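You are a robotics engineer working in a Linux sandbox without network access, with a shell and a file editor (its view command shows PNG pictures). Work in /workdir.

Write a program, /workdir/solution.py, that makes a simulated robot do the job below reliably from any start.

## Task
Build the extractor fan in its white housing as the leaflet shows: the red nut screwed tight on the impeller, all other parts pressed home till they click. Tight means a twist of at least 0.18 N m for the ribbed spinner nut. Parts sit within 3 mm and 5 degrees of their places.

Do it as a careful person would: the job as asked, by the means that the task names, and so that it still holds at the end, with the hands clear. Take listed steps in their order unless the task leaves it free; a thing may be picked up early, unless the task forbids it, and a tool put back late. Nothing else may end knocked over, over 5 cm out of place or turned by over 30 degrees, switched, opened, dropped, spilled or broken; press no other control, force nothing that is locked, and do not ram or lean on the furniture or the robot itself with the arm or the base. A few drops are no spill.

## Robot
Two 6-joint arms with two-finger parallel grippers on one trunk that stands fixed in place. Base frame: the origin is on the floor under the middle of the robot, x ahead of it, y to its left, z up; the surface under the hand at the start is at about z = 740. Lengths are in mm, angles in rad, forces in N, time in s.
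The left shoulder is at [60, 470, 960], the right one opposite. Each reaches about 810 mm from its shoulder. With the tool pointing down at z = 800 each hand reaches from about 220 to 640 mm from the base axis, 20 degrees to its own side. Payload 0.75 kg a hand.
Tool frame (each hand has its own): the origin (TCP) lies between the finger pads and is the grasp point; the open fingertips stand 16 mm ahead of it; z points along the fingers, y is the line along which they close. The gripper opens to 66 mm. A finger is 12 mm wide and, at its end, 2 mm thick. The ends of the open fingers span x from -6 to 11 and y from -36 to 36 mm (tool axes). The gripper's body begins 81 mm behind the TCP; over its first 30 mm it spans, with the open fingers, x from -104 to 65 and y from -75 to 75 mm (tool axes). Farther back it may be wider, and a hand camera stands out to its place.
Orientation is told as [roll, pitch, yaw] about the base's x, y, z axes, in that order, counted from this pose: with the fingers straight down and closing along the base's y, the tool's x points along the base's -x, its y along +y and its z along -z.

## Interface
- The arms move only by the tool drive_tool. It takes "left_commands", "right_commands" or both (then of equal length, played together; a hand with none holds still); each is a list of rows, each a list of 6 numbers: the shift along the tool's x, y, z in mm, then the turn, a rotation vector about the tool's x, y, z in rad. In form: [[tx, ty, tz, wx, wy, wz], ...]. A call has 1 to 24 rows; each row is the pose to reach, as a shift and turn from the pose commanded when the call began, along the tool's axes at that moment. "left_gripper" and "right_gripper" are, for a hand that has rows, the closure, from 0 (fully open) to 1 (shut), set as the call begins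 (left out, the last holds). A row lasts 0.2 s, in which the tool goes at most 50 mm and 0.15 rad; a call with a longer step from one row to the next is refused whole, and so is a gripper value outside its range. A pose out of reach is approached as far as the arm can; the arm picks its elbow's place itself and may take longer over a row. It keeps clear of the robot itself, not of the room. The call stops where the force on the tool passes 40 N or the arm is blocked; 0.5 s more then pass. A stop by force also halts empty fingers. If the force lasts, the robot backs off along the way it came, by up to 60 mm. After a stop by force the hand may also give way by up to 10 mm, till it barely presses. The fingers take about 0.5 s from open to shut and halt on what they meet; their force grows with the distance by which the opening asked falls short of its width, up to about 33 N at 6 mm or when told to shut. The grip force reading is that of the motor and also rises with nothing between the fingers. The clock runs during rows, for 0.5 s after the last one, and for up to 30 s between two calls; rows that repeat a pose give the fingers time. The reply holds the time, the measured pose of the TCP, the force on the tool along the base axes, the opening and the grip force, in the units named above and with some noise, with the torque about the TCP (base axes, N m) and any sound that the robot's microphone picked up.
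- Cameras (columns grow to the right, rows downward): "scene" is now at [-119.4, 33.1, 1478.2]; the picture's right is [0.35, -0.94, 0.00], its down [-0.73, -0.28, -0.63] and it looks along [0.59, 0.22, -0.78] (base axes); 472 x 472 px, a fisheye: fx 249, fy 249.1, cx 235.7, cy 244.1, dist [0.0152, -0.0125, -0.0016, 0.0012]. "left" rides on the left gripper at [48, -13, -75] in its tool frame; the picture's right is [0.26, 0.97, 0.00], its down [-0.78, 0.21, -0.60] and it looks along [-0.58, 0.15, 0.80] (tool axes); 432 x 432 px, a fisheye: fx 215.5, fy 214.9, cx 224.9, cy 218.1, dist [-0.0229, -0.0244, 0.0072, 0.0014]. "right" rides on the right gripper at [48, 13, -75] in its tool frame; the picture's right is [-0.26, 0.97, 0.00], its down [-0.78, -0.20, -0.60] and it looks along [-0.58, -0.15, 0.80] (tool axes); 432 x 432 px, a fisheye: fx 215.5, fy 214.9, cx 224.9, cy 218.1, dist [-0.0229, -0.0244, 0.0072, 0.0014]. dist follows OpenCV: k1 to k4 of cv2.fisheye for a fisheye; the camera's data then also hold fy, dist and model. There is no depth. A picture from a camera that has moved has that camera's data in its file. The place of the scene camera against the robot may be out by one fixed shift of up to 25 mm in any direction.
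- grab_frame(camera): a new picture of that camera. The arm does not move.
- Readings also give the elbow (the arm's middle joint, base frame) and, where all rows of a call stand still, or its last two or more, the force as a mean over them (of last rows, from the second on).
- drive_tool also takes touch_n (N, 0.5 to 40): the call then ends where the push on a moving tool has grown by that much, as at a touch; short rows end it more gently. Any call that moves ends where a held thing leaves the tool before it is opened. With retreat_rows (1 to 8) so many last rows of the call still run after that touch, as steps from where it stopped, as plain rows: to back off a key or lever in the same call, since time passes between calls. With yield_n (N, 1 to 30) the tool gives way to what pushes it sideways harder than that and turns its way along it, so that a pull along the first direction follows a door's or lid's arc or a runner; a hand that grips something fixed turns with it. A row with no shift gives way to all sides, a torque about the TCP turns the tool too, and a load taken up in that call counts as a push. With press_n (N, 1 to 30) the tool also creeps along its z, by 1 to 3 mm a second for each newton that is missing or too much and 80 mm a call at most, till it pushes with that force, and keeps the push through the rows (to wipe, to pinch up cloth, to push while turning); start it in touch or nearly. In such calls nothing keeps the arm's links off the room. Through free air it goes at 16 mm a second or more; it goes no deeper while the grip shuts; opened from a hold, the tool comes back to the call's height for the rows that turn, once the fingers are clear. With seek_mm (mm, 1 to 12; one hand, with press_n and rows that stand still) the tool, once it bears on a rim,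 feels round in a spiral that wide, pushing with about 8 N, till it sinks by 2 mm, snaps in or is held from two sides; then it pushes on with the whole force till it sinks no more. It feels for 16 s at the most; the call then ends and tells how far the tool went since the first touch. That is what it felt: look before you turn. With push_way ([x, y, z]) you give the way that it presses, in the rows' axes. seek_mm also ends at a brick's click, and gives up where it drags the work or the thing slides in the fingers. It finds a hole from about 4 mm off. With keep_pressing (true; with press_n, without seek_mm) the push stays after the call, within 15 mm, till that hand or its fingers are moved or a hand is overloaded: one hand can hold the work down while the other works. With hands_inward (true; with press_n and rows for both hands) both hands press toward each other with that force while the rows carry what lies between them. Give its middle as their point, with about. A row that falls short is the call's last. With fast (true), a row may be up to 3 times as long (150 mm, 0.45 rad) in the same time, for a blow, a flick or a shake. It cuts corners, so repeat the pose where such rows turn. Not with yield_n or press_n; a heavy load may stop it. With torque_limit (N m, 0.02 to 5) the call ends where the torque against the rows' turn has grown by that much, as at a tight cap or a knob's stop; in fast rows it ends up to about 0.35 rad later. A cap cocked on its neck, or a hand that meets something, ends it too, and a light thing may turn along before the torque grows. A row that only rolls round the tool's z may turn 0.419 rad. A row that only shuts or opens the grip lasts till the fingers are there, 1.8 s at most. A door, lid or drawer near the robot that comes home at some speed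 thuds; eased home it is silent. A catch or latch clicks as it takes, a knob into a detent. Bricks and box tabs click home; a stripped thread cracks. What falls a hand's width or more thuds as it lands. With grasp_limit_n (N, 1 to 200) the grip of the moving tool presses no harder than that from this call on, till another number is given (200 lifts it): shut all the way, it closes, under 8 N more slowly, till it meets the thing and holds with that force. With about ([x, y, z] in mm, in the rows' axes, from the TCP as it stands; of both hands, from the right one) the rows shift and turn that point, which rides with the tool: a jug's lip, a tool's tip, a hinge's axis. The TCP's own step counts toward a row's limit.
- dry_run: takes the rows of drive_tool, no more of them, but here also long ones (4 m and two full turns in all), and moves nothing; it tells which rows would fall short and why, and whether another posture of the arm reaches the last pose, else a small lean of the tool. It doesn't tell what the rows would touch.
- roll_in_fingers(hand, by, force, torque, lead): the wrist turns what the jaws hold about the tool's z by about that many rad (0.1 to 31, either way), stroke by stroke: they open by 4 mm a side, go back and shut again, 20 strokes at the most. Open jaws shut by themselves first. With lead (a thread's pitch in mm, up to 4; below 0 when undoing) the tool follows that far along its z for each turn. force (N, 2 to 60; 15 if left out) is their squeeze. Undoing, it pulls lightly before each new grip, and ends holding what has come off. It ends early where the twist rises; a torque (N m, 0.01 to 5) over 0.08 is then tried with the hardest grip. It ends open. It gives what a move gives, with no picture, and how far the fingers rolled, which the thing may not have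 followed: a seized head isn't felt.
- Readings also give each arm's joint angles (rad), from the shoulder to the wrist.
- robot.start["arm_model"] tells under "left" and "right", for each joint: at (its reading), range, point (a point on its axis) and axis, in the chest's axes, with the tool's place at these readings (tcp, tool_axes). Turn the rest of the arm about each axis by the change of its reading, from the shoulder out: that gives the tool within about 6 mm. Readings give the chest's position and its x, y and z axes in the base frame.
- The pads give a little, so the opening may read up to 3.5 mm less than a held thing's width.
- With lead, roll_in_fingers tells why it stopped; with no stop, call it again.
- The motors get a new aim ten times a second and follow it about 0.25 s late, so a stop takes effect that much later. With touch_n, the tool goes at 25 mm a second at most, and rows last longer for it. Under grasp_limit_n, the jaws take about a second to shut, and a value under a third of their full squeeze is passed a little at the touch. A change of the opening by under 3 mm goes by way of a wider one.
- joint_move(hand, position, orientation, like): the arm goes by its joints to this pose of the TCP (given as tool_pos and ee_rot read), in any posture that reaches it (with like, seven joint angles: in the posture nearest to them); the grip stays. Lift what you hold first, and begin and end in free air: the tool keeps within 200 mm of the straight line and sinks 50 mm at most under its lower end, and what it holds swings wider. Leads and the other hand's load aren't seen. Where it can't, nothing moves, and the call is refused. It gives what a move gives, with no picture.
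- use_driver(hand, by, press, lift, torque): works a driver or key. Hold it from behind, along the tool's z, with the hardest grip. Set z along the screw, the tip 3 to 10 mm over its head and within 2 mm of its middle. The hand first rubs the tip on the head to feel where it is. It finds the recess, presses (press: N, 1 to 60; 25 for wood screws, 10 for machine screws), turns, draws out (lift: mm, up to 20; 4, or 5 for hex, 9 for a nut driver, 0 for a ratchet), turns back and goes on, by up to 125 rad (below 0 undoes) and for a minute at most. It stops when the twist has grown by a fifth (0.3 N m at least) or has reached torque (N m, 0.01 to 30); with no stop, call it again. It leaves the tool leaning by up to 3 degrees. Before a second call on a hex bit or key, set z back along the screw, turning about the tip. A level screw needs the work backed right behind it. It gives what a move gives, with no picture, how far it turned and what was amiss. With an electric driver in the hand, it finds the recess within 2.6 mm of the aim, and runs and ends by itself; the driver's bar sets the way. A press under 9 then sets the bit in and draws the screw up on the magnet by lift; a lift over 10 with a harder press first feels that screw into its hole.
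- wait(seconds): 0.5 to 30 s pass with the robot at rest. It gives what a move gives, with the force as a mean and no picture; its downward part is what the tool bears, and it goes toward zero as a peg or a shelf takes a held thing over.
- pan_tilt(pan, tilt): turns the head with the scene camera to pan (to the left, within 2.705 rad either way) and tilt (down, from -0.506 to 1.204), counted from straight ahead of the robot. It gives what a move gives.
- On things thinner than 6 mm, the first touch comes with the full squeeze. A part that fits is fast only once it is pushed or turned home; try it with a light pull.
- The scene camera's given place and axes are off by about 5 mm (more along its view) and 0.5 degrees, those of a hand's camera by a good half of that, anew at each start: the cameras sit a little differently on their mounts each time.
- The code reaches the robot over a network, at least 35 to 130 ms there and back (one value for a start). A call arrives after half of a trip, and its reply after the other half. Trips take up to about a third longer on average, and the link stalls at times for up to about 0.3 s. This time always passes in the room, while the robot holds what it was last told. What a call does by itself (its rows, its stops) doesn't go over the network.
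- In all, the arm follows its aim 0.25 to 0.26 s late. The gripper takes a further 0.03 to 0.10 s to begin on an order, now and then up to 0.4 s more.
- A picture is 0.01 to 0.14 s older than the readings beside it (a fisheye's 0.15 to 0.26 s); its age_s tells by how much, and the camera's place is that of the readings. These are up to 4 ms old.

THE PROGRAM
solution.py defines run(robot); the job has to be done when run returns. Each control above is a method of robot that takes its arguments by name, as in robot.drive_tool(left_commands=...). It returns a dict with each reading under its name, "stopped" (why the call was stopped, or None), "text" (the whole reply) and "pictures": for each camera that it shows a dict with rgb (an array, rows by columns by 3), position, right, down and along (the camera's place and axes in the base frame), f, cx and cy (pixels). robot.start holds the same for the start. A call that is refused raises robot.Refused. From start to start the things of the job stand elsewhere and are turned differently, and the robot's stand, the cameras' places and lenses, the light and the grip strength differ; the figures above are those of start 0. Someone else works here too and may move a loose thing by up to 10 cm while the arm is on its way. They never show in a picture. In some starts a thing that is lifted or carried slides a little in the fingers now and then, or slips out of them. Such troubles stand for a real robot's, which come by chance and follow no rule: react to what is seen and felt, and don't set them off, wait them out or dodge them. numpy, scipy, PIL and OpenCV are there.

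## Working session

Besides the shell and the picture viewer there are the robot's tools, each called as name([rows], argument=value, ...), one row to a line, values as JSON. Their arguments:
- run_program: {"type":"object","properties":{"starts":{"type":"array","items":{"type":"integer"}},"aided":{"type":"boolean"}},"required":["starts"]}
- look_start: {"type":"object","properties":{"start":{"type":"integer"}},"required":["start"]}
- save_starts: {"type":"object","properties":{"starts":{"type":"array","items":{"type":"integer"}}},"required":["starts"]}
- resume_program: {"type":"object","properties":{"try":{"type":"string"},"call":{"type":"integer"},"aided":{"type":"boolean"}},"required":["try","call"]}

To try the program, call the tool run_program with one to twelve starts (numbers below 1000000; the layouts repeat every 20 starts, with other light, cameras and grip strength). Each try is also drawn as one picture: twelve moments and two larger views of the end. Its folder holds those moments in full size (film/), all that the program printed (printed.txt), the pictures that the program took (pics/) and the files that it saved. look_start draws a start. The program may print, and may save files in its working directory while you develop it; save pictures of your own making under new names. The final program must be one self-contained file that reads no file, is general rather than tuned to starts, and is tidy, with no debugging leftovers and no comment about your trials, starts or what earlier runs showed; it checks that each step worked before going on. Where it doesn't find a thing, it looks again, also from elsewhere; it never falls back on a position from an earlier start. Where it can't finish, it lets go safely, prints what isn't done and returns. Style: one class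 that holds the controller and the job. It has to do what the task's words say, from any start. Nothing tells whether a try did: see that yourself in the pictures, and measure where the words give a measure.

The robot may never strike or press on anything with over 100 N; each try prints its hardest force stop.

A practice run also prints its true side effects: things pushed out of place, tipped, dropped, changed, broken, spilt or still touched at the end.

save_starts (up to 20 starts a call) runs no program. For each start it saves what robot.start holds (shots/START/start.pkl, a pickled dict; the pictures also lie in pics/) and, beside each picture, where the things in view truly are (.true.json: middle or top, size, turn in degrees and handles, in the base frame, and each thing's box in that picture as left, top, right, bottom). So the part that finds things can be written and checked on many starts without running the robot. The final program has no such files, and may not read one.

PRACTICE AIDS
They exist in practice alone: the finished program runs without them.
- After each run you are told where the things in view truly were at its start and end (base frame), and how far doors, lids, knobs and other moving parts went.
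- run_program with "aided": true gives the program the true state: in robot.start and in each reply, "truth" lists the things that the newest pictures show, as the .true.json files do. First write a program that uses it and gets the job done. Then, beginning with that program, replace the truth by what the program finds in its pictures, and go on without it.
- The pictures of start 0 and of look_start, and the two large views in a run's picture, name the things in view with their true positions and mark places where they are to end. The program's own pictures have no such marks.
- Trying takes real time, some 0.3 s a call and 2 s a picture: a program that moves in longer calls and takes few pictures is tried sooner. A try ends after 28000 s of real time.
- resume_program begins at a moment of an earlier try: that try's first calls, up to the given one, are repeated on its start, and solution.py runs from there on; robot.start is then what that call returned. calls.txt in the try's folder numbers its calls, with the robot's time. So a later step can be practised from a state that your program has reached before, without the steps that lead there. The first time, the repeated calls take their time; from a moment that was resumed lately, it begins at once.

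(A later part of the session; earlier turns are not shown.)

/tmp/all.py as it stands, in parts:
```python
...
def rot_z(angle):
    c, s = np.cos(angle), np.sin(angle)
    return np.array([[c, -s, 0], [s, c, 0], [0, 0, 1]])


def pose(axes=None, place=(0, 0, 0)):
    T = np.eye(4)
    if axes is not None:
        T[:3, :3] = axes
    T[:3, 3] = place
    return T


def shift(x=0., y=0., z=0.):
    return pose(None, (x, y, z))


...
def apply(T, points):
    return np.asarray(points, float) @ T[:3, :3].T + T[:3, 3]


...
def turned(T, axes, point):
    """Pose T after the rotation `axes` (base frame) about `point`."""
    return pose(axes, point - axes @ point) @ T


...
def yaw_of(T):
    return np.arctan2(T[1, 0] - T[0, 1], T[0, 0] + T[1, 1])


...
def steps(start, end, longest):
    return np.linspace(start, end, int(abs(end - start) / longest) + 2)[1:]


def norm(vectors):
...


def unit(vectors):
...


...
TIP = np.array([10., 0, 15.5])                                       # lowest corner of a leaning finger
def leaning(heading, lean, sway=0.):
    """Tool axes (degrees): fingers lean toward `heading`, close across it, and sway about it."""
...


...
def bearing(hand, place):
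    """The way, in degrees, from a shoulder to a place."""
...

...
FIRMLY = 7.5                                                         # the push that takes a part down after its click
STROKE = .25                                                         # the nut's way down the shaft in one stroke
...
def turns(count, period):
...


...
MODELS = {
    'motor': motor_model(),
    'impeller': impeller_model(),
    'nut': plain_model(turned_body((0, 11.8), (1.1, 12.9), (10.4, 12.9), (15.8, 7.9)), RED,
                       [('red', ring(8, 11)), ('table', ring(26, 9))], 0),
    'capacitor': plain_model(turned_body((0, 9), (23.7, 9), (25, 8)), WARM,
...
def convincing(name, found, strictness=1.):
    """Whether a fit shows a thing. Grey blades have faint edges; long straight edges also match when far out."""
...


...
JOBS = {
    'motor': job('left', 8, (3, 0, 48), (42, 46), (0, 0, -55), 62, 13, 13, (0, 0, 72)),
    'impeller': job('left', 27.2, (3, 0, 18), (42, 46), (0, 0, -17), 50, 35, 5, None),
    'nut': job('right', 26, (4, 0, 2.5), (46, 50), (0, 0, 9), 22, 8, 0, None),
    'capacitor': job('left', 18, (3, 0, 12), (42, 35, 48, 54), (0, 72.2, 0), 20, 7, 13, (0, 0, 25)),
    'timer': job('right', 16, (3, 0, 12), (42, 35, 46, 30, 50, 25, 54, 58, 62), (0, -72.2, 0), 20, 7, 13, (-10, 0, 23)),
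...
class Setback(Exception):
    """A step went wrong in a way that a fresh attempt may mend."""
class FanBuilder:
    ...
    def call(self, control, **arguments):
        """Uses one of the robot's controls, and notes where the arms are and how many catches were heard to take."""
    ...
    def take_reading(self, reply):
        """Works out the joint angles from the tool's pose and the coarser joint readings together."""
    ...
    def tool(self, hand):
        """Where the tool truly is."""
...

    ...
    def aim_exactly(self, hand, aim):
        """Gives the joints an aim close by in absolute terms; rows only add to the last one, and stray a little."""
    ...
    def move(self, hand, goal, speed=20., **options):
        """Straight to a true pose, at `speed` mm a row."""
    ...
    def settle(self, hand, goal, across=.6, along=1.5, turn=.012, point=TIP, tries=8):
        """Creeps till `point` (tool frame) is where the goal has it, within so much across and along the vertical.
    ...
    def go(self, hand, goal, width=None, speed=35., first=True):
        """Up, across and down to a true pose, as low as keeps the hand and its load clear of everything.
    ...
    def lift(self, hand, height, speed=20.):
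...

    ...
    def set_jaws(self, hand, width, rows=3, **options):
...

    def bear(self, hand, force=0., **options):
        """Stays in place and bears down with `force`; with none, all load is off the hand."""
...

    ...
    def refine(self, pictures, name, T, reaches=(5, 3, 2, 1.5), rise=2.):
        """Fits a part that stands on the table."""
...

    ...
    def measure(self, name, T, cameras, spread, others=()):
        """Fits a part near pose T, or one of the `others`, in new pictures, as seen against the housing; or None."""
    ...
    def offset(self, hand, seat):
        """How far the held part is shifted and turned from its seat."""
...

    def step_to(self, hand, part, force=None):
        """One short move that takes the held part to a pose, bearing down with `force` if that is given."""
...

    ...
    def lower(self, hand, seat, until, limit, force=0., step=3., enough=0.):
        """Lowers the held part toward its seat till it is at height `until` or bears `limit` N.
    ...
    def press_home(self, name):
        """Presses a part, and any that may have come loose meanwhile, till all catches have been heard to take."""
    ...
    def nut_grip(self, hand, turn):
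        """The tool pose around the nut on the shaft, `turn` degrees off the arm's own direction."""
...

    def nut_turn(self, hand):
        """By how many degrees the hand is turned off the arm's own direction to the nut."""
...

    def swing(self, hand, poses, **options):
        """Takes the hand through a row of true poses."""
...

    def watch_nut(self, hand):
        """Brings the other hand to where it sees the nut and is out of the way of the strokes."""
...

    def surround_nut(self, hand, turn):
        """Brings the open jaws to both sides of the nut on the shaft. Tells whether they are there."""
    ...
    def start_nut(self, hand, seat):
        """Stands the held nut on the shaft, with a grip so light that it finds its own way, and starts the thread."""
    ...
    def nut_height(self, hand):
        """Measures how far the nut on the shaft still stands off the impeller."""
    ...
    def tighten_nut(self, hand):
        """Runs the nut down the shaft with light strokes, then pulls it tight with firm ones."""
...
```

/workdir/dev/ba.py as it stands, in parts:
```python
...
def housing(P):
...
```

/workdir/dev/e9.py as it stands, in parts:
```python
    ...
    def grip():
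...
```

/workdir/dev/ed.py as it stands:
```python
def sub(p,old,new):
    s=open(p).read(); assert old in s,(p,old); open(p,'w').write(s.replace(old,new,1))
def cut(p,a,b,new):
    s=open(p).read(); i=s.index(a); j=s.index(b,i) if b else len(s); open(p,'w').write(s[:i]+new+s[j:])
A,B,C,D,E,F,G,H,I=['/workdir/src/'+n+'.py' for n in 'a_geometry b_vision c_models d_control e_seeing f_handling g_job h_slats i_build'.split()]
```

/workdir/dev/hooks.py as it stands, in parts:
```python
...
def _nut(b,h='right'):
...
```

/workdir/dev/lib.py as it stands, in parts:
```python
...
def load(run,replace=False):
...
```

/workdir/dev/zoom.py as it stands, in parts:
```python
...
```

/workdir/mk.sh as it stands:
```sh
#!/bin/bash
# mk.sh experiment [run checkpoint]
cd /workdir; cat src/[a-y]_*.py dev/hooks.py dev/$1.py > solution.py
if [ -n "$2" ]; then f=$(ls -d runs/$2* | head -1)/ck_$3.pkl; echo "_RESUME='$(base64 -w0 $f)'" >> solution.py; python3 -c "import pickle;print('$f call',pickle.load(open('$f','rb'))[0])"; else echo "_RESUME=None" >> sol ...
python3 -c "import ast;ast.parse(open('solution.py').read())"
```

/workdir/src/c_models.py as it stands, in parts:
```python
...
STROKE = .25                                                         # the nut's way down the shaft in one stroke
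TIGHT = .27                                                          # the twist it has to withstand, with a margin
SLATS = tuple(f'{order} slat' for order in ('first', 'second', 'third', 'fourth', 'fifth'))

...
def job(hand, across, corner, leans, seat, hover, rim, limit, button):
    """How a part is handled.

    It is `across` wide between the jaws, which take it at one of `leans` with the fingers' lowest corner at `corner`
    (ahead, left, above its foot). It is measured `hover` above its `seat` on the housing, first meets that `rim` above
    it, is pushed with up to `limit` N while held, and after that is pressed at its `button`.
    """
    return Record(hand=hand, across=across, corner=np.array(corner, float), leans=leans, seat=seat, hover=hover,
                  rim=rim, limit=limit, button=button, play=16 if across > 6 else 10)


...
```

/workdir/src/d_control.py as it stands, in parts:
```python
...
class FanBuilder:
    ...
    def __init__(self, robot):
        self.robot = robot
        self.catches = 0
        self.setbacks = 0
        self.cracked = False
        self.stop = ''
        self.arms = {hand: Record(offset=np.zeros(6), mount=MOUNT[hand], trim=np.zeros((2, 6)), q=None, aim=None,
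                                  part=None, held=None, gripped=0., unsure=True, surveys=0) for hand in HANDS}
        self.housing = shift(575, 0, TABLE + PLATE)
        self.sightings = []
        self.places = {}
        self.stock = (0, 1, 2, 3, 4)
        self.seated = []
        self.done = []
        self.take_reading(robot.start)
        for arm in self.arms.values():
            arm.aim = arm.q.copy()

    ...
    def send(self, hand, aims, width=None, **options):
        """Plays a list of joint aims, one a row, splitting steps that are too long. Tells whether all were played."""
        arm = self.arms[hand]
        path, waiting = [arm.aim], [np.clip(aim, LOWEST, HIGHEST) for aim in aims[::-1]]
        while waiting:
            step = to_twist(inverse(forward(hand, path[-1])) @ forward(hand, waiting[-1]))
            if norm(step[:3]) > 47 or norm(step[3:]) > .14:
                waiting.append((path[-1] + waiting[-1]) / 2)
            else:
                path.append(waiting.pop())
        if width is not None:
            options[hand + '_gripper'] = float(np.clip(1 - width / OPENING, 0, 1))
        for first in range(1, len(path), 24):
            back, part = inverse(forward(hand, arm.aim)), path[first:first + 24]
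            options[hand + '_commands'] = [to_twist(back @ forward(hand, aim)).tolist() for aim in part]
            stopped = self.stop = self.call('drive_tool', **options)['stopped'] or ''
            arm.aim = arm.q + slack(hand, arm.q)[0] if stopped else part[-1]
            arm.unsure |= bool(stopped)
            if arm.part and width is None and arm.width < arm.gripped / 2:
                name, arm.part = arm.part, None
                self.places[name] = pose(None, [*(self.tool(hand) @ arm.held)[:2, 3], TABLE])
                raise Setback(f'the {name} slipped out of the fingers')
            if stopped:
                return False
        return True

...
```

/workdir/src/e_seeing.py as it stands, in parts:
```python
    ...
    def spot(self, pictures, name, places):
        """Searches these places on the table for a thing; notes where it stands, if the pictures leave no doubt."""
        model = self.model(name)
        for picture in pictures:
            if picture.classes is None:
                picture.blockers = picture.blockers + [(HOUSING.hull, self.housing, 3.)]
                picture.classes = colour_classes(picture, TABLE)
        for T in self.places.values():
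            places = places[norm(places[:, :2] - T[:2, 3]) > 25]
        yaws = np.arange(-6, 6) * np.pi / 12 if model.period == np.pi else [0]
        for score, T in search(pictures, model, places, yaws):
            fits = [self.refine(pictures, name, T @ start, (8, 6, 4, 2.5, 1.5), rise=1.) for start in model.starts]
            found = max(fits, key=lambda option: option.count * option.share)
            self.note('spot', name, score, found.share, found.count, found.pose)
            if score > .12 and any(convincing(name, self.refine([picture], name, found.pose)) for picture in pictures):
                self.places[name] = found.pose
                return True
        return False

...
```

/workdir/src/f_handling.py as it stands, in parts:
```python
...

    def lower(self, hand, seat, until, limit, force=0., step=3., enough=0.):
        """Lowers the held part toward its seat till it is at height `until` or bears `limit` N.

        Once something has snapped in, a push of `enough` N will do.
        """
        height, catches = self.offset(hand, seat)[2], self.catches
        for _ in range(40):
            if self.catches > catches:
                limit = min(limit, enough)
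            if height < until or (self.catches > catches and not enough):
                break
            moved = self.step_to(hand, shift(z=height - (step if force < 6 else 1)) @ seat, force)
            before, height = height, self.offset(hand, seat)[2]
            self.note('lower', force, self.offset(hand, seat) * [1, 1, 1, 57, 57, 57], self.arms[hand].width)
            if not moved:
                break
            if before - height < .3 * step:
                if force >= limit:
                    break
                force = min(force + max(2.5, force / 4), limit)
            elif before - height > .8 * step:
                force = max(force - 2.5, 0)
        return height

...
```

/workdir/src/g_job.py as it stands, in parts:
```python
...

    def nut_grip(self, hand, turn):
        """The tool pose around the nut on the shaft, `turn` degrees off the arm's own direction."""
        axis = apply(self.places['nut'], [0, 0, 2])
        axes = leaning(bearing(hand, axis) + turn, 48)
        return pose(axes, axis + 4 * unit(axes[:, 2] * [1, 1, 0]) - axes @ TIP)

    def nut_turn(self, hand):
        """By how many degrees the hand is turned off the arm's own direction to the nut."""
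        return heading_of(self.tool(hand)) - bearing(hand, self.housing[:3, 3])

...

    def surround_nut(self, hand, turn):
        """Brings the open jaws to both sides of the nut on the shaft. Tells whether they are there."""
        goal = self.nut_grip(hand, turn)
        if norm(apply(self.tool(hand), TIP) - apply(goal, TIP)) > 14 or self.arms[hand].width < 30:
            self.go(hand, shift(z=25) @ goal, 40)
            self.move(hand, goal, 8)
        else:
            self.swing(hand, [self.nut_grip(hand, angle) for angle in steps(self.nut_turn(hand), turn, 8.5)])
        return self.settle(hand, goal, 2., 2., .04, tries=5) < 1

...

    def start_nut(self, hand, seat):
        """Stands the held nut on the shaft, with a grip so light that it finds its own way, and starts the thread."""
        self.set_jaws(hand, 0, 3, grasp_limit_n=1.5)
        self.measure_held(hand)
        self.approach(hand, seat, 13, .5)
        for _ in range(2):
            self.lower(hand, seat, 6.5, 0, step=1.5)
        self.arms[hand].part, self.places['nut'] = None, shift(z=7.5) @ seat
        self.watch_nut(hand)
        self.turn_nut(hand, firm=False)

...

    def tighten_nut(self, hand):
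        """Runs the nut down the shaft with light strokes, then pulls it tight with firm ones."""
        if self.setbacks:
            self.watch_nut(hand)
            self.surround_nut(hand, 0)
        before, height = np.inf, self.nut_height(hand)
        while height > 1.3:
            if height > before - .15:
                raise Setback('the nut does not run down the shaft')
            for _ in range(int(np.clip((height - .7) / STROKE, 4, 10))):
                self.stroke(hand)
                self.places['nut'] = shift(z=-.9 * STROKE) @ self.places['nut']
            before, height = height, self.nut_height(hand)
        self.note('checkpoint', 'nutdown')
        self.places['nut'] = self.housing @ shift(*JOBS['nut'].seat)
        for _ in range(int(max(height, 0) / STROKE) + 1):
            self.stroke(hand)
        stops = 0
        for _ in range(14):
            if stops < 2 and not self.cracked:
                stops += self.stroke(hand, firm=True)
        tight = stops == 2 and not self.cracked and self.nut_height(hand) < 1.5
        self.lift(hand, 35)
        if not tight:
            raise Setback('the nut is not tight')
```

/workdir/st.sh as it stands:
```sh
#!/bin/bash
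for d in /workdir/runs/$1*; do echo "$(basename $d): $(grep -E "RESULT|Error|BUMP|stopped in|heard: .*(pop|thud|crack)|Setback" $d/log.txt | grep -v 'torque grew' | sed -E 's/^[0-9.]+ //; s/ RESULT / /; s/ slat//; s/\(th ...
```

```bash
cd /workdir/dev && cat > x.py <<'EOF'
from ed import *
sub(C,"TIGHT = .27                                                          # the twist it has to withstand, with a margin\n","")
cut(G,"    def nut_grip(","    def nut_turn(",'''    def nut_grip(self, hand, turn, height=2.):
        """The tool pose around the nut on the shaft, `turn` degrees off the arm's own direction."""
        axis = apply(self.places['nut'], [0, 0, height])
        axes = leaning(bearing(hand, axis) + turn, 48)
        return pose(axes, axis + 4 * unit(axes[:, 2] * [1, 1, 0]) - axes @ TIP)

    def grip_height(self, hand):
        """How far the fingertips are above the nut's foot."""
        return apply(self.tool(hand), TIP)[2] - self.places['nut'][2, 3]

''')
cut(G,"    def surround_nut(","    def start_nut(",'''    def surround_nut(self, hand, turn, height=2., within=2.):
        """Brings the open jaws to both sides of the nut on the shaft. Tells whether they are there."""
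        goal = self.nut_grip(hand, turn, height)
        if norm(apply(self.tool(hand), TIP) - apply(goal, TIP)) > 14 or self.arms[hand].width < 30:
            self.go(hand, shift(z=25) @ goal, 40)
            self.move(hand, goal, 8)
        else:
            self.swing(hand, [self.nut_grip(hand, angle, height) for angle in steps(self.nut_turn(hand), turn, 8.5)])
        return self.settle(hand, goal, within, within, .04, tries=5) < 2 / within

    def turn_nut(self, hand, firm):
        """Grips the nut, turns it on and lets go. Tells whether the fingers kept to it, clear of the impeller.

        The hand bears down meanwhile, for a slight pull to the side is enough to unseat the motor.
        """
        arm, kept = self.arms[hand], False
        self.bear(hand, 1., width=0, grasp_limit_n=7.5)
        if -1.5 < self.grip_height(hand) < 5.5:
            if firm:
                self.set_jaws(hand, 0, 2, grasp_limit_n=200)
                self.bear(hand, FIRMLY)
            start, axis = self.tool(hand), self.housing[:3, 3]
            angles = steps(0, (-30 if firm else -38) - self.nut_turn(hand), 3.5 if firm else 5.5)
            self.swing(hand, [turned(start, rot_z(np.radians(angle)), axis) for angle in angles],
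                       force=FIRMLY if firm else 2.)
            kept = arm.width > 21 and self.grip_height(hand) > 0
        self.note('stroke', firm, kept, arm.width, apply(self.tool(hand), TIP) - self.places['nut'][:3, 3], self.catches, _nut(self) if firm else '')
        if firm or arm.unsure:
            self.bear(hand, 1.)
        self.set_jaws(hand, 35, 1)
        if arm.unsure:
            self.aim_exactly(hand, arm.aim)
        return kept

    def light_stroke(self, hand):
        self.press_home('nut')
        if self.surround_nut(hand, 38):
            self.turn_nut(hand, firm=False)

    def firm_stroke(self, hand):
        """One short stroke with the full grip. Tells whether the nut withstood it, so that the whole rotor turned."""
        self.press_home('nut')
        if not self.surround_nut(hand, 10, height=3.5, within=1.2):
            return False
        before = self.blade_angle(hand)
        kept = self.turn_nut(hand, firm=True)
        gone = (before - self.blade_angle(hand) + .12) % MODELS['impeller'].period - .12
        self.note('blades', np.degrees(gone))
        return kept and gone > .1

    def blade_angle(self, hand):
        """The turn of the impeller on the shaft, or NaN if it isn't seen."""
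        guesses = [self.places['impeller'] @ turn for turn in turns(8, MODELS['impeller'].period)]
        found = self.measure('impeller', guesses[0], [hand], [.7, .7, .7, 0, 0, .3], guesses[1:])
        return np.nan if found is None else yaw_of(found)

''')
cut(G,"    def tighten_nut(",None,'''    def tighten_nut(self, hand):
        """Runs the nut down the shaft with light strokes, then pulls it tight with firm ones.

        The motor yields in its seat at about 0.25 N m, well above the twist that the nut needs. So the nut is tight
        once several firm strokes have turned the whole rotor instead of the nut.
        """
        if self.setbacks:
            self.watch_nut(hand)
            self.surround_nut(hand, 0)
        before, height = np.inf, self.nut_height(hand)
        while height > 1.3:
            if height > before - .15:
                raise Setback('the nut does not run down the shaft')
            for _ in range(int(np.clip((height - .7) / STROKE, 4, 10))):
                self.light_stroke(hand)
                self.places['nut'] = shift(z=-.9 * STROKE) @ self.places['nut']
            before, height = height, self.nut_height(hand)
        self.note('checkpoint', 'nutdown')
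        self.places['nut'] = self.housing @ shift(*JOBS['nut'].seat)
        for _ in range(int(max(height, 0) / STROKE) + 2):
            self.light_stroke(hand)
        withstood = 0
        for _ in range(24):
            if withstood < 5 and not self.cracked:
                withstood += self.firm_stroke(hand)
        tight = withstood == 5 and not self.cracked and self.nut_height(hand) < 1.5
        self.lift(hand, 35)
        if not tight:
            raise Setback('the nut is not tight')
''')
sub(D,"stopped = self.stop = self.call('drive_tool', **options)['stopped'] or ''","stopped = self.call('drive_tool', **options)['stopped']")
sub(D,"        self.stop = ''\n","")
EOF
python3 x.py; cd ..; grep -n "self.stop\b\|TIGHT" src/*.py; ./mk.sh e14
```

```text
(no output)
```

run_program(starts=[28,35,36,38,43,45], aided=true)

```text
start 28: the program ran to its end; ended at 1655 s after 1204 calls; force stops 2, the hardest at 40 N; side effects: none; picture: runs/062_start28/film.png
truly, at the start (base frame, mm): fan impeller middle [555.0, 232.0, 753.0], turned -86.0 degrees; fan motor middle [451.0, 178.0, 776.0], turned -79.0 degrees; ribbed spinner nut middle [491.0, -397.0, 748.0], turned -116.0 degrees; capacitor middle [434.0, -290.0, 752.0], turned -112.0 degrees; timer module middle [590.0, -433.0, 752.0], turned -109.0 degrees; switch module middle [775.0, -362.0, 752.0], turned -121.0 degrees; fan cover middle [575.0, -225.0, 761.0], turned -74.0 degrees; grille slat middle [549.0, 373.0, 760.0], turned -91.0 degrees; grille slat middle [577.0, 372.0, 760.0], turned -91.0 degrees; grille slat middle [605.0, 371.0, 760.0], turned -91.0 degrees; grille slat middle [633.0, 371.0, 760.0], turned -91.0 degrees; grille slat middle [661.0, 370.0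, 760.0], turned -91.0 degrees
truly, at the end (base frame, mm): fan impeller middle [580.0, 1.0, 801.0], turned -146.0 degrees; ribbed spinner nut middle [580.0, 0.0, 822.0], turned 168.0 degrees; timer module middle [580.0, -72.0, 818.0], turned -90.0 degrees; fan cover middle [580.0, 0.0, 827.0], turned -90.0 degrees; grille slat middle [618.0, 0.0, 846.0], turned -90.0 degrees; grille slat middle [599.0, 0.0, 846.0], turned -90.0 degrees; grille slat middle [580.0, 0.0, 846.0], turned -90.0 degrees; grille slat middle [561.0, 0.0, 846.0], turned -90.0 degrees; grille slat middle [542.0, 0.0, 846.0], turned -90.0 degrees; slat stand middle [601.0, 371.0, 748.0], turned -91.0 degrees
The fan is built.

start 35: the program ran to its end; ended at 1627 s after 1206 calls; force stops 0; side effects: none; picture: runs/062_start35/film.png
truly, at the start (base frame, mm): fan impeller middle [610.0, 172.0, 753.0], turned -98.0 degrees; fan motor middle [371.0, 69.0, 776.0], turned -76.0 degrees; capacitor middle [433.0, -293.0, 752.0], turned -129.0 degrees; timer module middle [552.0, -428.0, 752.0], turned -80.0 degrees; switch module middle [646.0, -434.0, 752.0], turned -83.0 degrees; fan cover middle [560.0, -236.0, 761.0], turned -93.0 degrees; grille slat middle [438.0, 313.0, 760.0], turned -70.0 degrees; grille slat middle [464.0, 322.0, 760.0], turned -70.0 degrees; grille slat middle [491.0, 332.0, 760.0], turned -70.0 degrees; grille slat middle [517.0, 341.0, 760.0], turned -70.0 degrees; grille slat middle [543.0, 351.0, 760.0], turned -70.0 degrees; slat stand middle [491.0, 332.0, 748.0], turned -70.0 degrees
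truly, at the end (base frame, mm): fan impeller middle [580.0, -2.0, 801.0], turned 67.0 degrees; ribbed spinner nut middle [580.0, 0.0, 822.0], turned 55.0 degrees; timer module middle [580.0, -72.0, 819.0], turned -90.0 degrees; fan cover middle [580.0, 0.0, 827.0], turned -90.0 degrees; grille slat middle [618.0, 0.0, 846.0], turned -90.0 degrees; grille slat middle [599.0, 0.0, 846.0], turned -90.0 degrees; grille slat middle [580.0, 0.0, 846.0], turned -90.0 degrees; grille slat middle [561.0, 0.0, 846.0], turned -90.0 degrees; grille slat middle [542.0, 0.0, 846.0], turned -90.0 degrees; slat stand middle [489.0, 331.0, 748.0], turned -71.0 degrees
The fan is built.

start 36: the program ran to its end; ended at 1539 s after 1174 calls; force stops 0; side effects: none; picture: runs/062_start36/film.png
truly, at the start (base frame, mm): fan impeller middle [549.0, 174.0, 753.0], turned -85.0 degrees; fan motor middle [407.0, 135.0, 776.0], turned -89.0 degrees; ribbed spinner nut middle [418.0, -344.0, 748.0], turned -65.0 degrees; timer module middle [589.0, -439.0, 752.0], turned -75.0 degrees; switch module middle [714.0, -298.0, 752.0], turned -85.0 degrees; fan cover middle [569.0, -244.0, 761.0], turned -79.0 degrees; grille slat middle [442.0, 305.0, 760.0], turned -69.0 degrees; grille slat middle [468.0, 315.0, 760.0], turned -69.0 degrees; grille slat middle [494.0, 325.0, 760.0], turned -69.0 degrees; grille slat middle [520.0, 336.0, 760.0], turned -69.0 degrees; grille slat middle [547.0, 346.0, 760.0], turned -69.0 degrees
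truly, at the end (base frame, mm): fan impeller middle [581.0, 0.0, 801.0], turned 171.0 degrees; ribbed spinner nut middle [580.0, 0.0, 822.0], turned -166.0 degrees; timer module middle [580.0, -72.0, 818.0], turned -90.0 degrees; fan cover middle [580.0, 0.0, 827.0], turned -90.0 degrees; grille slat middle [618.0, 0.0, 846.0], turned -90.0 degrees; grille slat middle [599.0, 0.0, 846.0], turned -90.0 degrees; grille slat middle [580.0, 0.0, 846.0], turned -90.0 degrees; grille slat middle [561.0, 0.0, 846.0], turned -90.0 degrees; grille slat middle [542.0, 0.0, 846.0], turned -90.0 degrees; slat stand middle [495.0, 325.0, 748.0], turned -69.0 degrees
The fan is built.

start 38: the program ran to its end; ended at 1478 s after 1035 calls; force stops 0; side effects: none; picture: runs/062_start38/film.png
truly, at the start (base frame, mm): fan impeller middle [595.0, 174.0, 753.0], turned -84.0 degrees; fan motor middle [404.0, 64.0, 776.0], turned -59.0 degrees; ribbed spinner nut middle [533.0, -398.0, 748.0], turned -124.0 degrees; capacitor middle [595.0, -372.0, 752.0], turned -76.0 degrees; timer module middle [681.0, -268.0, 752.0], turned -94.0 degrees; switch module middle [767.0, -303.0, 752.0], turned -67.0 degrees; fan cover middle [456.0, -220.0, 761.0], turned -77.0 degrees; grille slat middle [417.0, 378.0, 760.0], turned -109.0 degrees; grille slat middle [444.0, 369.0, 760.0], turned -109.0 degrees; grille slat middle [470.0, 360.0, 760.0], turned -109.0 degrees; grille slat middle [496.0, 351.0, 760.0], turned -109.0 degrees; grille slat middle [523.0, 342.0, 760.0], turned -109.0 degrees; slat stand middle [470.0, 360.0, 748.0], turned -109.0 degrees
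truly, at the end (base frame, mm): fan impeller middle [581.0, 1.0, 801.0], turned -156.0 degrees; ribbed spinner nut middle [580.0, 0.0, 822.0], turned -175.0 degrees; timer module middle [580.0, -72.0, 819.0], turned -90.0 degrees; fan cover middle [580.0, 0.0, 827.0], turned -90.0 degrees; grille slat middle [618.0, 0.0, 846.0], turned -90.0 degrees; grille slat middle [599.0, 0.0, 846.0], turned -90.0 degrees; grille slat middle [580.0, 0.0, 846.0], turned -90.0 degrees; grille slat middle [561.0, 0.0, 846.0], turned -90.0 degrees; grille slat middle [542.0, 0.0, 846.0], turned -90.0 degrees; slat stand middle [470.0, 360.0, 748.0], turned -109.0 degrees
The fan is built.

start 43: the program ran to its end; ended at 1658 s after 1250 calls; force stops 0; side effects: none; picture: runs/062_start43/film.png
truly, at the start (base frame, mm): fan impeller middle [550.0, 193.0, 753.0], turned -76.0 degrees; fan motor middle [397.0, 137.0, 776.0], turned -95.0 degrees; ribbed spinner nut middle [404.0, -409.0, 748.0], turned -70.0 degrees; capacitor middle [672.0, -396.0, 752.0], turned -99.0 degrees; timer module middle [498.0, -428.0, 752.0], turned -73.0 degrees; switch module middle [713.0, -339.0, 752.0], turned -69.0 degrees; fan cover middle [511.0, -204.0, 761.0], turned -104.0 degrees; grille slat middle [494.0, 354.0, 760.0], turned -103.0 degrees; grille slat middle [522.0, 348.0, 760.0], turned -103.0 degrees; grille slat middle [549.0, 342.0, 760.0], turned -103.0 degrees; grille slat middle [576.0, 335.0, 760.0], turned -103.0 degrees; grille slat middle [604.0, 329.0, 760.0], turned -103.0 degrees; slat stand middle [549.0, 342.0, 748.0], turned -103.0 degrees
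truly, at the end (base frame, mm): fan impeller middle [580.0, 0.0, 801.0], turned 108.0 degrees; ribbed spinner nut middle [580.0, 0.0, 822.0], turned 150.0 degrees; timer module middle [580.0, -72.0, 819.0], turned -89.0 degrees; fan cover middle [580.0, 0.0, 827.0], turned -90.0 degrees; grille slat middle [618.0, 0.0, 846.0], turned -90.0 degrees; grille slat middle [599.0, 0.0, 846.0], turned -90.0 degrees; grille slat middle [580.0, 0.0, 846.0], turned -90.0 degrees; grille slat middle [561.0, 0.0, 846.0], turned -90.0 degrees; grille slat middle [542.0, 0.0, 846.0], turned -90.0 degrees; slat stand middle [548.0, 342.0, 748.0], turned -103.0 degrees
Trying again: the capacitor was not found.
Trying again: the fourth slat was not seen in the fingers.
The fan is built.

start 45: the program ran to its end; ended at 1444 s after 1071 calls; force stops 0; side effects: none; picture: runs/062_start45/film.png
truly, at the start (base frame, mm): fan impeller middle [561.0, 208.0, 753.0], turned -117.0 degrees; fan motor middle [459.0, 61.0, 776.0], turned -72.0 degrees; ribbed spinner nut middle [375.0, -373.0, 748.0], turned -111.0 degrees; capacitor middle [532.0, -397.0, 752.0], turned -100.0 degrees; timer module middle [756.0, -319.0, 752.0], turned -91.0 degrees; switch module middle [655.0, -440.0, 752.0], turned -73.0 degrees; fan cover middle [523.0, -223.0, 761.0], turned -81.0 degrees; grille slat middle [554.0, 354.0, 760.0], turned -58.0 degrees; grille slat middle [577.0, 369.0, 760.0], turned -58.0 degrees; grille slat middle [601.0, 384.0, 760.0], turned -58.0 degrees; grille slat middle [625.0, 399.0, 760.0], turned -58.0 degrees; grille slat middle [649.0, 413.0, 760.0], turned -58.0 degrees; slat stand middle [601.0, 384.0, 748.0], turned -58.0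 degrees
truly, at the end (base frame, mm): fan impeller middle [581.0, -1.0, 801.0], turned 149.0 degrees; ribbed spinner nut middle [580.0, 0.0, 822.0], turned -164.0 degrees; timer module middle [580.0, -72.0, 818.0], turned -90.0 degrees; fan cover middle [580.0, 0.0, 827.0], turned -90.0 degrees; grille slat middle [618.0, 0.0, 846.0], turned -90.0 degrees; grille slat middle [599.0, 0.0, 846.0], turned -90.0 degrees; grille slat middle [580.0, 0.0, 846.0], turned -90.0 degrees; grille slat middle [561.0, 0.0, 846.0], turned -90.0 degrees; grille slat middle [542.0, 0.0, 846.0], turned -90.0 degrees; slat stand middle [598.0, 382.0, 748.0], turned -58.0 degrees
The fan is built.
```

```bash
cd /workdir; ./st.sh 062; for d in runs/062*; do echo $d; grep -E "stroke True|blades" $d/log.txt | sed -E 's/^[0-9.]+ c[0-9]+ //; s/stroke True //' | tr -s ' ' | cut -c1-120 | paste - -; done
```

```text
062_start28: c124 motor 1;c167 impeller 1; c225 !! heard: pop; c273 !! heard: pop; c300 !! heard: pop; c474 !! heard: pop; c497 !! stopped in row 7 (right hand): the force on the tool passed its limit at 40 N ; c523 !! heard: pop; c526 !! heard: pop; c554 !! heard: pop | stopped in row 3 (right hand): the force on the tool passed its limit at 40 N ; c557 !! heard: pop;c590 nut 1;c669 capacitor 2;c729 timer 3;c809 switch 4;c853 cover 5;c909 first 6;c975 second 7;c1038 third 8;c1110 fourth 9; c1175 !! heard: pop;c1202 fifth 10;
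062_start35: c127 motor 1;c168 impeller 1; c363 !! heard: pop; c387 !! heard: pop; c399 !! heard: pop; c416 !! heard: pop; c462 !! heard: pop; c488 !! stopped in row 13 (right hand): the held thing left the tool; c515 !! heard: pop;c604 nut 1;c695 capacitor 2;c747 timer 3;c802 switch 4;c839 cover 5;c900 first 6; c902 !! BUMP right [0.5 0.7 4.3];c968 second 7; c970 !! BUMP right [0.6 0.9 4. ];c1028 third 8; c1074 !! heard: pop;c1117 fourth 9; c1161 !! heard: pop;c1204 fifth 10;
062_start36: c120 motor 1;c186 impeller 1; c429 !! heard: pop; c445 !! heard: pop; c484 !! heard: pop; c496 !! heard: pop;c507 nut 1;c583 capacitor 2;c646 timer 3;c703 switch 4;c743 cover 5;c800 first 6; c802 !! BUMP right [0.7 0.3 4. ];c858 second 7; c899 !! heard: pop;c955 third 8; c1003 !! heard: pop;c1048 fourth 9; c1130 !! heard: pop;c1172 fifth 10;
062_start38: c125 motor 1;c170 impeller 1;c448 nut 1;c523 capacitor 2;c576 timer 3;c635 switch 4; c653 !! BUMP right [-0.8 -1. -7.1];c675 cover 5;c735 first 6;c793 second 7;c853 third 8; c899 !! heard: pop;c945 fourth 9; c1008 !! heard: pop;c1033 fifth 10;
062_start43: c134 motor 1;c177 impeller 1; c275 !! heard: pop; c487 !! heard: pop;c532 nut 1;c557 Setback the capacitor was not found;c648 capacitor 2;c734 timer 3;c784 switch 4;c824 cover 5;c892 first 6;c954 second 7; c1023 !! heard: pop;c1049 third 8;c1075 Setback the fourth was not seen in the fingers; c1104 !! heard: pop;c1152 fourth 9; c1221 !! heard: pop;c1248 fifth 10;
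062_start45: c121 motor 1;c171 impeller 1; c384 !! heard: pop; c396 !! heard: pop; c409 !! heard: pop; c421 !! heard: pop; c433 !! heard: pop; c446 !! heard: pop;c457 nut 1;c535 capacitor 2;c589 timer 3; c608 !! BUMP right [-0.8 -0.8 -4.3];c640 switch 4;c679 cover 5; c737 !! heard: pop;c765 first 6;c829 second 7;c893 third 8; c940 !! heard: pop;c984 fourth 9; c1041 !! heard: pop;c1069 fifth 10;
runs/062_start28
False 24.80 [2.87 3.35 5.71] 1 n-84 m-72 i-62 D-12 z814.0	blades -0.02
False 23.10 [-1.07 -0.88 -0.32] 1 n-104 m-90 i-80 D-14 z814.0	blades 17.80
True 23.50 [4.2 0.18 3.85] 1 n-136 m-105 i-96 D-31 z814.0	blades 16.72
False 24.20 [2.75 3.79 5.51] 1 n-136 m-106 i-96 D-30 z814.0	blades 0.07
True 23.10 [ 2.82 -0.03 3.42] 1 n-142 m-110 i-101 D-32 z814.0	blades 5.58
True 23.10 [2.97 1.48 2.28] 1 n-161 m-124 i-115 D-37 z814.0	blades 14.37
True 24.30 [ 1.51 -0.35 1.28] 1 n-173 m-135 i-126 D-38 z814.0	blades 11.23
True 23.90 [ 1.47 -0.34 2.54] 1 n-179 m-141 i-133 D-38 z814.0	blades 6.78
True 23.70 [1.6 2.04 5.92] 0 n-180 m-141 i-133 D-39 z814.0	blades -0.41
True 23.00 [ 0.49 -0.41 1.01] 1 n167 m-154 i-146 D-39 z814.0	blades 12.98
runs/062_start35
True 24.20 [ 0.43 -0.48 0.16] 1 n-113 m-62 i-124 D-51 z814.0	blades 13.40
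True 23.70 [3.05 0.25 1.12] 1 n-138 m-77 i-140 D-61 z814.0	blades 15.87
False 24.00 [ 1.1 -0.45 -0.75] 1 n-156 m-94 i-156 D-62 z814.0	blades 16.04
True 24.60 [ 2.07 -0.08 2.62] 1 n-167 m-104 i-166 D-63 z814.0	blades 10.51
False 24.60 [-0.26 -0.65 -0.39] 1 n-171 m-107 i-170 D-64 z814.0	blades 3.36
False 23.50 [-0.84 -0.66 -1.61] 1 n173 m-118 i178 D-69 z814.0	blades 12.77
False 24.30 [ 0.81 -0.47 -0.61] 1 n155 m-135 i161 D-70 z814.0	blades 16.42
False 24.60 [-0.64 -0.44 -0.19] 1 n145 m-145 i150 D-70 z814.0	blades 11.22
False 24.20 [ 0.39 -0.33 -0.57] 1 n135 m-152 i143 D-73 z814.0	blades 7.25
False 0.00 [10.2 -0.96 13.66] 1 n133 m-154 i141 D-73 z814.0	blades 2.02
False 23.50 [ 0.62 -0.45 -1.02] 1 n119 m-168 i127 D-73 z814.0	blades 14.23
True 24.60 [-0.24 -0.6 0.41] 1 n102 m177 i112 D-75 z814.0	blades 15.47
False 25.30 [2.94 2.56 5.72] 1 n102 m177 i111 D-75 z814.0	blades 0.11
False 22.60 [3.47 3.53 8.12] 1 n102 m176 i111 D-74 z814.0	blades 0.06
True 24.60 [-0.27 -0.56 0.38] 1 n99 m173 i108 D-74 z814.0	blades 3.38
False 23.70 [ 0.68 -0.36 -0.09] 1 n85 m160 i94 D-75 z814.0	blades 13.70
False 24.30 [ 0.55 -0.39 -0.13] 1 n65 m142 i76 D-77 z814.0	blades 17.42
True 24.20 [5.42 0.63 3.2 ] 1 n56 m134 i68 D-78 z814.0	blades 9.08
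runs/062_start36
True 22.80 [0.16 0.14 3.94] 1 n-55 m-72 i-121 D17 z814.0	blades 1.52
True 22.80 [2.09 0.69 5.19] 1 n-96 m-78 i-127 D-18 z814.0	blades 6.52
True 22.80 [4.13 0.64 6.69] 1 n-119 m-95 i-145 D-24 z814.0	blades 18.47
True 24.00 [4.51 1.19 1.94] 1 n-127 m-102 i-152 D-25 z814.0	blades 7.13
False 28.00 [3.02 3.99 6.69] 1 n-127 m-102 i-153 D-25 z814.0	blades -0.01
False 23.20 [3.19 4.16 6.06] 1 n-127 m-102 i-153 D-25 z814.0	blades -0.23
True 23.20 [ 0.01 -0.21 0.34] 1 n-142 m-117 i-168 D-25 z814.0	blades 15.94
True 24.40 [1. 0.09 2.67] 1 n-166 m-139 i171 D-27 z814.0	blades 21.61
runs/062_start38
True 22.90 [2.53 0.54 1.52] 1 n-100 m-48 i-99 D-52 z814.0	blades 15.09
True 23.50 [4.29 1.25 3.91] 1 n-130 m-64 i-116 D-66 z814.0	blades 16.73
True 23.10 [1.42 0.35 0.62] 1 n-143 m-76 i-128 D-67 z814.0	blades 12.59
True 24.40 [0.49 0.3 2.45] 1 n-163 m-92 i-145 D-71 z814.0	blades 16.81
True 23.80 [3.82 1.03 3.84] 1 n-174 m-103 i-156 D-71 z814.0	blades 10.96
runs/062_start43
True 23.90 [-0.44 -0.04 1.59] 1 n-134 m-179 i172 D45 z814.0	blades 17.50
False 24.20 [2.54 3.58 6.04] 1 n-134 m-179 i172 D45 z814.0	blades -0.11
True 22.90 [0.75 0.22 2.89] 1 n-148 m169 i159 D43 z814.0	blades 12.53
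True 23.90 [ 2.57 -0.59 2.55] 0 n-169 m149 i139 D42 z814.0	blades 19.50
True 22.90 [0.18 0.07 0.34] 1 n169 m138 i127 D31 z814.0	blades 12.78
True 24.50 [0.61 0.12 1.85] 1 n150 m119 i108 D31 z814.0	blades 18.71
runs/062_start45
True 23.00 [1.77 0.8 2.67] 1 n-54 m-110 i-113 D56 z814.0	blades 3.75
True 24.40 [-1.52 0.09 0.28] 1 n-78 m-130 i-133 D52 z814.0	blades 20.97
True 23.50 [-1.85 -0.23 0.52] 1 n-94 m-144 i-147 D50 z814.0	blades 13.82
True 24.40 [0.63 0.4 0.94] 1 n-117 m-163 i-166 D46 z814.0	blades 19.03
False 24.40 [-1.47 -0.09 -1.24] 1 n-125 m-170 i-174 D45 z814.0	blades 7.36
True 23.40 [0.78 0.58 0.99] 1 n-141 m174 i170 D45 z814.0	blades 16.27
True 24.40 [0.08 0.45 1.7 ] 1 n-164 m153 i149 D43 z814.0	blades 21.27
```

```bash
cd /workdir && sed -E 's/^[0-9.]+ //' runs/062_start43/log.txt | grep -E "spot capac|near capac|Setback|truth.*capacitor" | sed -E 's/truth.*(capacitor [^;]*).*/truth \1/' | tr -s ' ' | cut -c1-150 | head -24; sed -E 's/^[0-9.]+ //' runs/062_start43/log.txt | awk '/^c1060/,/^c1090/' | grep -E "measure|gripped|picture|truth|Setback|watch" | tr -s ' ' | cut -c1-220
cat > dev/t63.py <<'EOF'
exec(open('/workdir/dev/lib.py').read())
for run in sorted(glob.glob('/workdir/runs/%s*'%sys.argv[1])):
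    P,d=load(os.path.basename(run)); R=d['replies']; o=[]
    for i,(k,kw,r) in enumerate(R):
        if any(l.startswith('heard') and 'pop' in l for l in r['text'].split('\n')):
            h='right' if 'right_commands' in kw or kw.get('hand')=='right' else 'left'
            o.append('c%d %s%s%d%s%s'%(i+1,h[0],k[0],len(kw.get(h+'_commands',[])),' g%.1f'%kw[h+'_gripper'] if h+'_gripper' in kw else '',' L%d'%kw['grasp_limit_n'] if 'grasp_limit_n' in kw else ''))
    print(os.path.basename(run),'; '.join(o))
EOF
python3 dev/t63.py 062
```

```text
c72 spot capacitor 1.00 0.61 27 T[ 672. -405.9 740.1 -0. 0. 0. ]
c72 spot capacitor 0.28 0.00 0 T[ 656. -100. 740. 0. 0. 0.]
c72 spot capacitor 0.27 0.25 14 T[ 713.7 -346.9 739.9 -0. -0. 0. ]
c545 spot capacitor 0.85 0.60 18 T[ 672.5 -406.6 740.1 -0. 0. -0. ]
c545 spot capacitor 0.31 0.59 17 T[ 674.4 -407.9 739.6 -0. -0. -0. ]
c545 spot capacitor 0.25 0.00 0 T[ 660. -100. 740. 0. 0. 0.]
c557 spot capacitor 0.52 0.29 6 T[485.7 310.9 740.1 -0. 0. 0. ]
c557 spot capacitor 0.47 0.15 4 T[501.3 387.5 740. 0. -0. 0. ]
c557 spot capacitor 0.43 0.36 5 T[600.5 280.2 740. -0. -0. 0. ]
c557 Setback the capacitor was not found
c569 spot capacitor 0.95 0.48 13 T[ 672.6 -407.1 740. 0. 0. -0. ]
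c572 near capacitor 0.88 37 0.16 T[ 669.3 -403.8 740.9 0. 0. 0. ]
c575 near capacitor 0.87 48 0.10 T[ 669.3 -403.6 741. 0. 0. -0. ]
c578 near capacitor 0.78 49 0.63 T[ 669.3 -403.5 741.1 0. -0. -0. ]
 truth capacitor 348 5 752 y-3 t0
c599 near capacitor 0.78 31 0.17 T[350.8 1.1 741.1 0. -0. 96.5]
c602 near capacitor 0.90 45 0.70 T[350.8 1.1 741.7 0. -0. 96.5]
c605 near capacitor 0.77 44 0.68 T[350.9 0.9 741.7 -0. -0. 96.5]
 truth capacitor 580 72 839 y38 t1
 truth capacitor 581 71 839 y38 t1
 truth capacitor 579 73 819 y38 t6
c1075 Setback the fourth slat was not seen in the fingers
c1062 gripped fourth slat 3.70 [ 10.53 -0. 33.52 -91.63 -91.63 50.79] True
c1068 watch right 170 30 45
 truth slat 559 1 866 y-91 t1
c1073 picture 136 left
c1075 picture 137 right
c1075 measure fourth slat 0.33 80 [ 1.32 -1.74 -2.25 -0.03 0. -0.2 ] T[-20.4 0. 49.8 0.4 0.5 -0.5] [26, 27, 12, 11, 7, 9, 31, 17, 14, 27, 4, 13, 17, 10, 17, 20, 7, 11, 12, 4, 7, 10, 14, 5, 24, 7, 4]
c1075 Setback the fourth slat was not seen in the fingers
c1078 watch right 170 30 45
 truth slat 560 0 866 y-91 t1
c1083 picture 138 left
c1085 picture 139 right
c1085 measure fourth slat 0.42 99 [ 0.9 -1.5 -3.1 0.82 0.02 -0.32] T[-19.5 -0.6 48.6 1.1 0.3 -0.5] [41, 38, 17, 29, 32, 14, 26, 31, 10, 21, 38, 16, 23, 28, 10, 22, 11, 11, 17, 2, 5, 10, 2, 4, 14, 30, 3]
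062_start28 c225 rd15; c273 rd15; c300 rd15; c474 rd2; c523 rd2; c526 rd2; c554 rd13; c557 rd1 g0.5; c1175 rd2
062_start35 c363 rd2; c387 rd2; c399 rd2; c416 rd2; c462 rd2; c515 rd2; c1074 ld3 g0.8; c1161 ld3 g0.8
062_start36 c429 rd2 g1.0 L200; c445 rd2; c484 rd2; c496 rd2; c899 ld3 g0.8; c1003 ld3 g0.8; c1130 ld3 g0.8
062_start38 c899 ld3 g0.8; c1008 rd2
062_start43 c275 rd15; c487 rd13; c1023 rd2; c1104 ld3 g0.8; c1221 rd2
062_start45 c384 rd2; c396 rd2; c409 rd2; c421 rd2; c433 rd2; c446 rd2; c737 rd2; c940 ld3 g0.8; c1041 rd2
```

```bash
cd /workdir && cat > dev/t61.py <<'EOF'
exec(open('/workdir/dev/lib.py').read())
for spec in sys.argv[1:]:
    run,h,a,z=spec.split(':'); h={'l':'left','r':'right'}[h]
    P,d=load(run); b=d['b']; R=d['replies']; print(spec)
    for i in range(int(a),int(z)+1):
        k,kw,r=R[i-1]
        if k in('grab_frame','wait') or (k=='drive_tool' and h+'_commands' not in kw): continue
        b.take_reading(r); T=b.tool(h)
        print(i,k[:1],len(kw.get(h+'_commands',[])),'g%.2f'%kw[h+'_gripper'] if h+'_gripper' in kw else '',(apply(T,TIP)-b.housing[:3,3]).round(1),'sw%.0f'%np.degrees(np.arcsin(T[2,1])),r[h+'_grip_width'],np.round(r[h+'_force']),[l[7:] for l in r['text'].split('\n') if l.startswith('heard')] or '')
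EOF
python3 dev/t61.py 062_start45:r:379:386 062_start36:l:893:901 062_start36:l:997:1004 062_start35:l:1068:1075 062_start45:r:733:740 062_start45:r:1037:1044 062_start43:r:1019:1026 | tr -s ' '
```

```text
062_start45:r:379:386
379 j 0 [ 2.2 3.1 12.6] sw-0 35.0 [ 8. 5. -2.] 
382 d 2 g1.00 [ 1. 2.8 11.3] sw-0 24.1 [ 6. 3. -0.] 
383 d 2 g1.00 [ 0.9 2.8 11.3] sw-0 23.4 [ 7. 4. -0.] 
384 d 2 [-0.7 1.9 11. ] sw0 23.1 [4. 2. 4.] ['pop']
385 d 13 [-1.5 0.1 9.3] sw-0 24.4 [-7. -9. 9.] ['snap']
062_start36:l:893:901
893 d 2 [-0.3 50.5 47. ] sw-1 3.6 [-13. 4. 5.] 
894 d 2 [-0.3 50.3 42.8] sw-0 3.6 [-7. 1. 3.] 
895 d 2 [-0.3 50.4 41.5] sw-1 3.6 [-9. 2. 0.] 
898 d 2 [-0.4 50.4 41.8] sw-1 3.6 [-15. 6. 0.] 
899 d 3 g0.79 [-0.7 50.7 41.4] sw-0 13.6 [-8. 4. 1.] ['pop']
900 d 3 [-1. 50.3 79.4] sw-0 13.6 [-3. 0. -6.] 
062_start36:l:997:1004
997 d 2 [-19.9 31.8 46.7] sw0 3.6 [-4. 4. 5.] 
998 d 2 [-19.6 32.3 44. ] sw0 3.6 [-0. 3. 6.] 
999 d 2 [-19.6 32.3 43.8] sw0 3.6 [ 6. -2. 0.] 
1002 d 2 [-19.5 32.4 43.8] sw0 3.6 [ 4. -2. 0.] 
1003 d 3 g0.79 [-21. 32.1 43.3] sw0 13.6 [ 4. -3. 0.] ['pop']
1004 d 3 [-19.8 31.1 81.8] sw0 13.6 [ 9. -5. -6.] 
062_start35:l:1068:1075
1068 d 2 [-20.4 31. 49.8] sw0 4.0 [-13. 11. 6.] 
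1069 d 2 [-19.6 32.8 42.2] sw-0 4.0 [12. -7. 4.] ['snap']
1070 d 2 [-19.4 32.4 41.5] sw-0 4.0 [14. -9. -1.] 
1073 d 2 [-19.3 32.3 41.6] sw-0 4.0 [-2. -1. -0.] 
1074 d 3 g0.79 [-21.5 31.1 41.9] sw-0 13.6 [ 7. -4. 2.] ['pop']
1075 d 3 [-20.5 29.9 78.5] sw-0 14.1 [-1. 0. -5.] 
062_start45:r:733:740
733 d 2 [41.5 3.9 48.9] sw0 0.0 [-4. -2. 4.] 
734 d 2 [41.7 3.5 47.9] sw-0 0.0 [6. 4. 8.] ['snap']
735 d 2 [41.6 3.5 47.9] sw0 0.0 [2. 3. 8.] 
736 d 2 [41.7 3.4 47.7] sw-0 0.0 [ 6. 6. 11.] 
737 d 2 [40.3 -4.2 48.5] sw-0 0.0 [18. 14. 1.] ['pop']
738 d 2 [40.5 -4.7 48.5] sw-0 0.0 [12. 8. -2.] 
739 d 3 [41.1 -5.7 76. ] sw-0 0.0 [ 1. -0. -6.] 
740 d 3 g1.00 [40.8 1.9 70.9] sw-0 0.0 [-11. -10. 2.] 
062_start45:r:1037:1044
1037 d 2 [-35. 3.2 49.6] sw-0 0.0 [ 0. -1. 4.] 
1038 d 2 [-34.5 3.1 48.9] sw-0 0.0 [2. 1. 5.] 
1039 d 2 [-34.4 3.1 48.6] sw-0 0.0 [1. 0. 8.] 
1040 d 2 [-34.8 3.5 48.4] sw1 0.0 [ 3. 2. 10.] 
1041 d 2 [-35.6 2. 48.5] sw-0 0.0 [11. 8. 7.] ['pop']
1042 d 2 [-35.7 1.9 48.3] sw0 0.0 [ 9. 8. 13.] 
1043 d 3 [-34.6 1.4 49.3] sw-0 0.0 [ 4. 4. -1.] 
1044 d 3 [-34.3 2. 74.6] sw-0 0.0 [ 2. 1. -5.] 
062_start43:r:1019:1026
1019 d 2 [ 3.2 2.3 49.7] sw0 0.0 [-12. -9. 3.] 
1020 d 2 [ 4. 2.6 49.1] sw0 0.0 [-2. -2. 6.] 
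1021 d 2 [ 3.9 2.5 48.9] sw0 0.0 [3. 0. 7.] 
1022 d 2 [ 3.9 2.5 48.9] sw0 0.0 [4. 3. 8.] 
1023 d 2 [ 3.1 1.9 48.9] sw0 0.0 [13. 12. 10.] ['pop']
1024 d 2 [ 3.1 1.8 48.9] sw0 0.0 [19. 15. 13.] 
1025 d 3 [ 3.4 1.4 49.2] sw0 0.0 [-5. -4. -2.] 
1026 d 3 [ 1.9 0.9 75.9] sw1 0.0 [ 0. -1. -6.] 
```

```bash
cd /workdir/dev && cat > x.py <<'EOF'
from ed import *
sub(C,"play=16 if across > 6 else 10)","play=16 if across > 6 else 7)")
sub(G,'''                self.set_jaws(hand, 0, 2, grasp_limit_n=200)
                self.bear(hand, FIRMLY)
''','''                self.set_jaws(hand, 0, 2, grasp_limit_n=200)
''')
sub(G,"force=FIRMLY if firm else 2.)","force=6.5 if firm else 2.)")
sub(G,"self.grip_height(hand) > 0\n","self.grip_height(hand) > -.8\n")
sub(G,'''        if firm or arm.unsure:
            self.bear(hand, 1.)
        self.set_jaws(hand, 35, 1)
''','''        if firm or arm.unsure:
            self.bear(hand, width=35)
        else:
            self.set_jaws(hand, 35, 1)
''')
sub(G,"height=3.5, within=1.2","height=3.2, within=1.2")
sub(E,'''            if score > .12 and any(convincing(name, self.refine([picture], name, found.pose)) for picture in pictures):
''','''            if (score > .6 and convincing(name, found) or score > .12
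                    and any(convincing(name, self.refine([picture], name, found.pose)) for picture in pictures)):
''')
sub(F,'''    def lower(self, hand, seat, until, limit, force=0., step=3., enough=0.):
        """Lowers the held part toward its seat till it is at height `until` or bears `limit` N.

        Once something has snapped in, a push of `enough` N will do.
        """
''','''    def lower(self, hand, seat, until, limit, force=0., step=3., enough=0.):
        """Lowers the held part toward its seat till it is at height `until` or bears `limit` N.

        With `enough`, it goes on after a click till it bears that much, and under load it does not steer sideways.
        """
''')
sub(F,'''            moved = self.step_to(hand, shift(z=height - (step if force < 6 else 1)) @ seat, force)
''','''            aside = self.offset(hand, seat)[:2] * bool(enough and force > 4)
            moved = self.step_to(hand, shift(z=height - (step if force < 6 else 1)) @ seat @ shift(*aside), force)
''')
EOF
python3 x.py; cd ..; ./mk.sh e14
```

```text
(no output)
```

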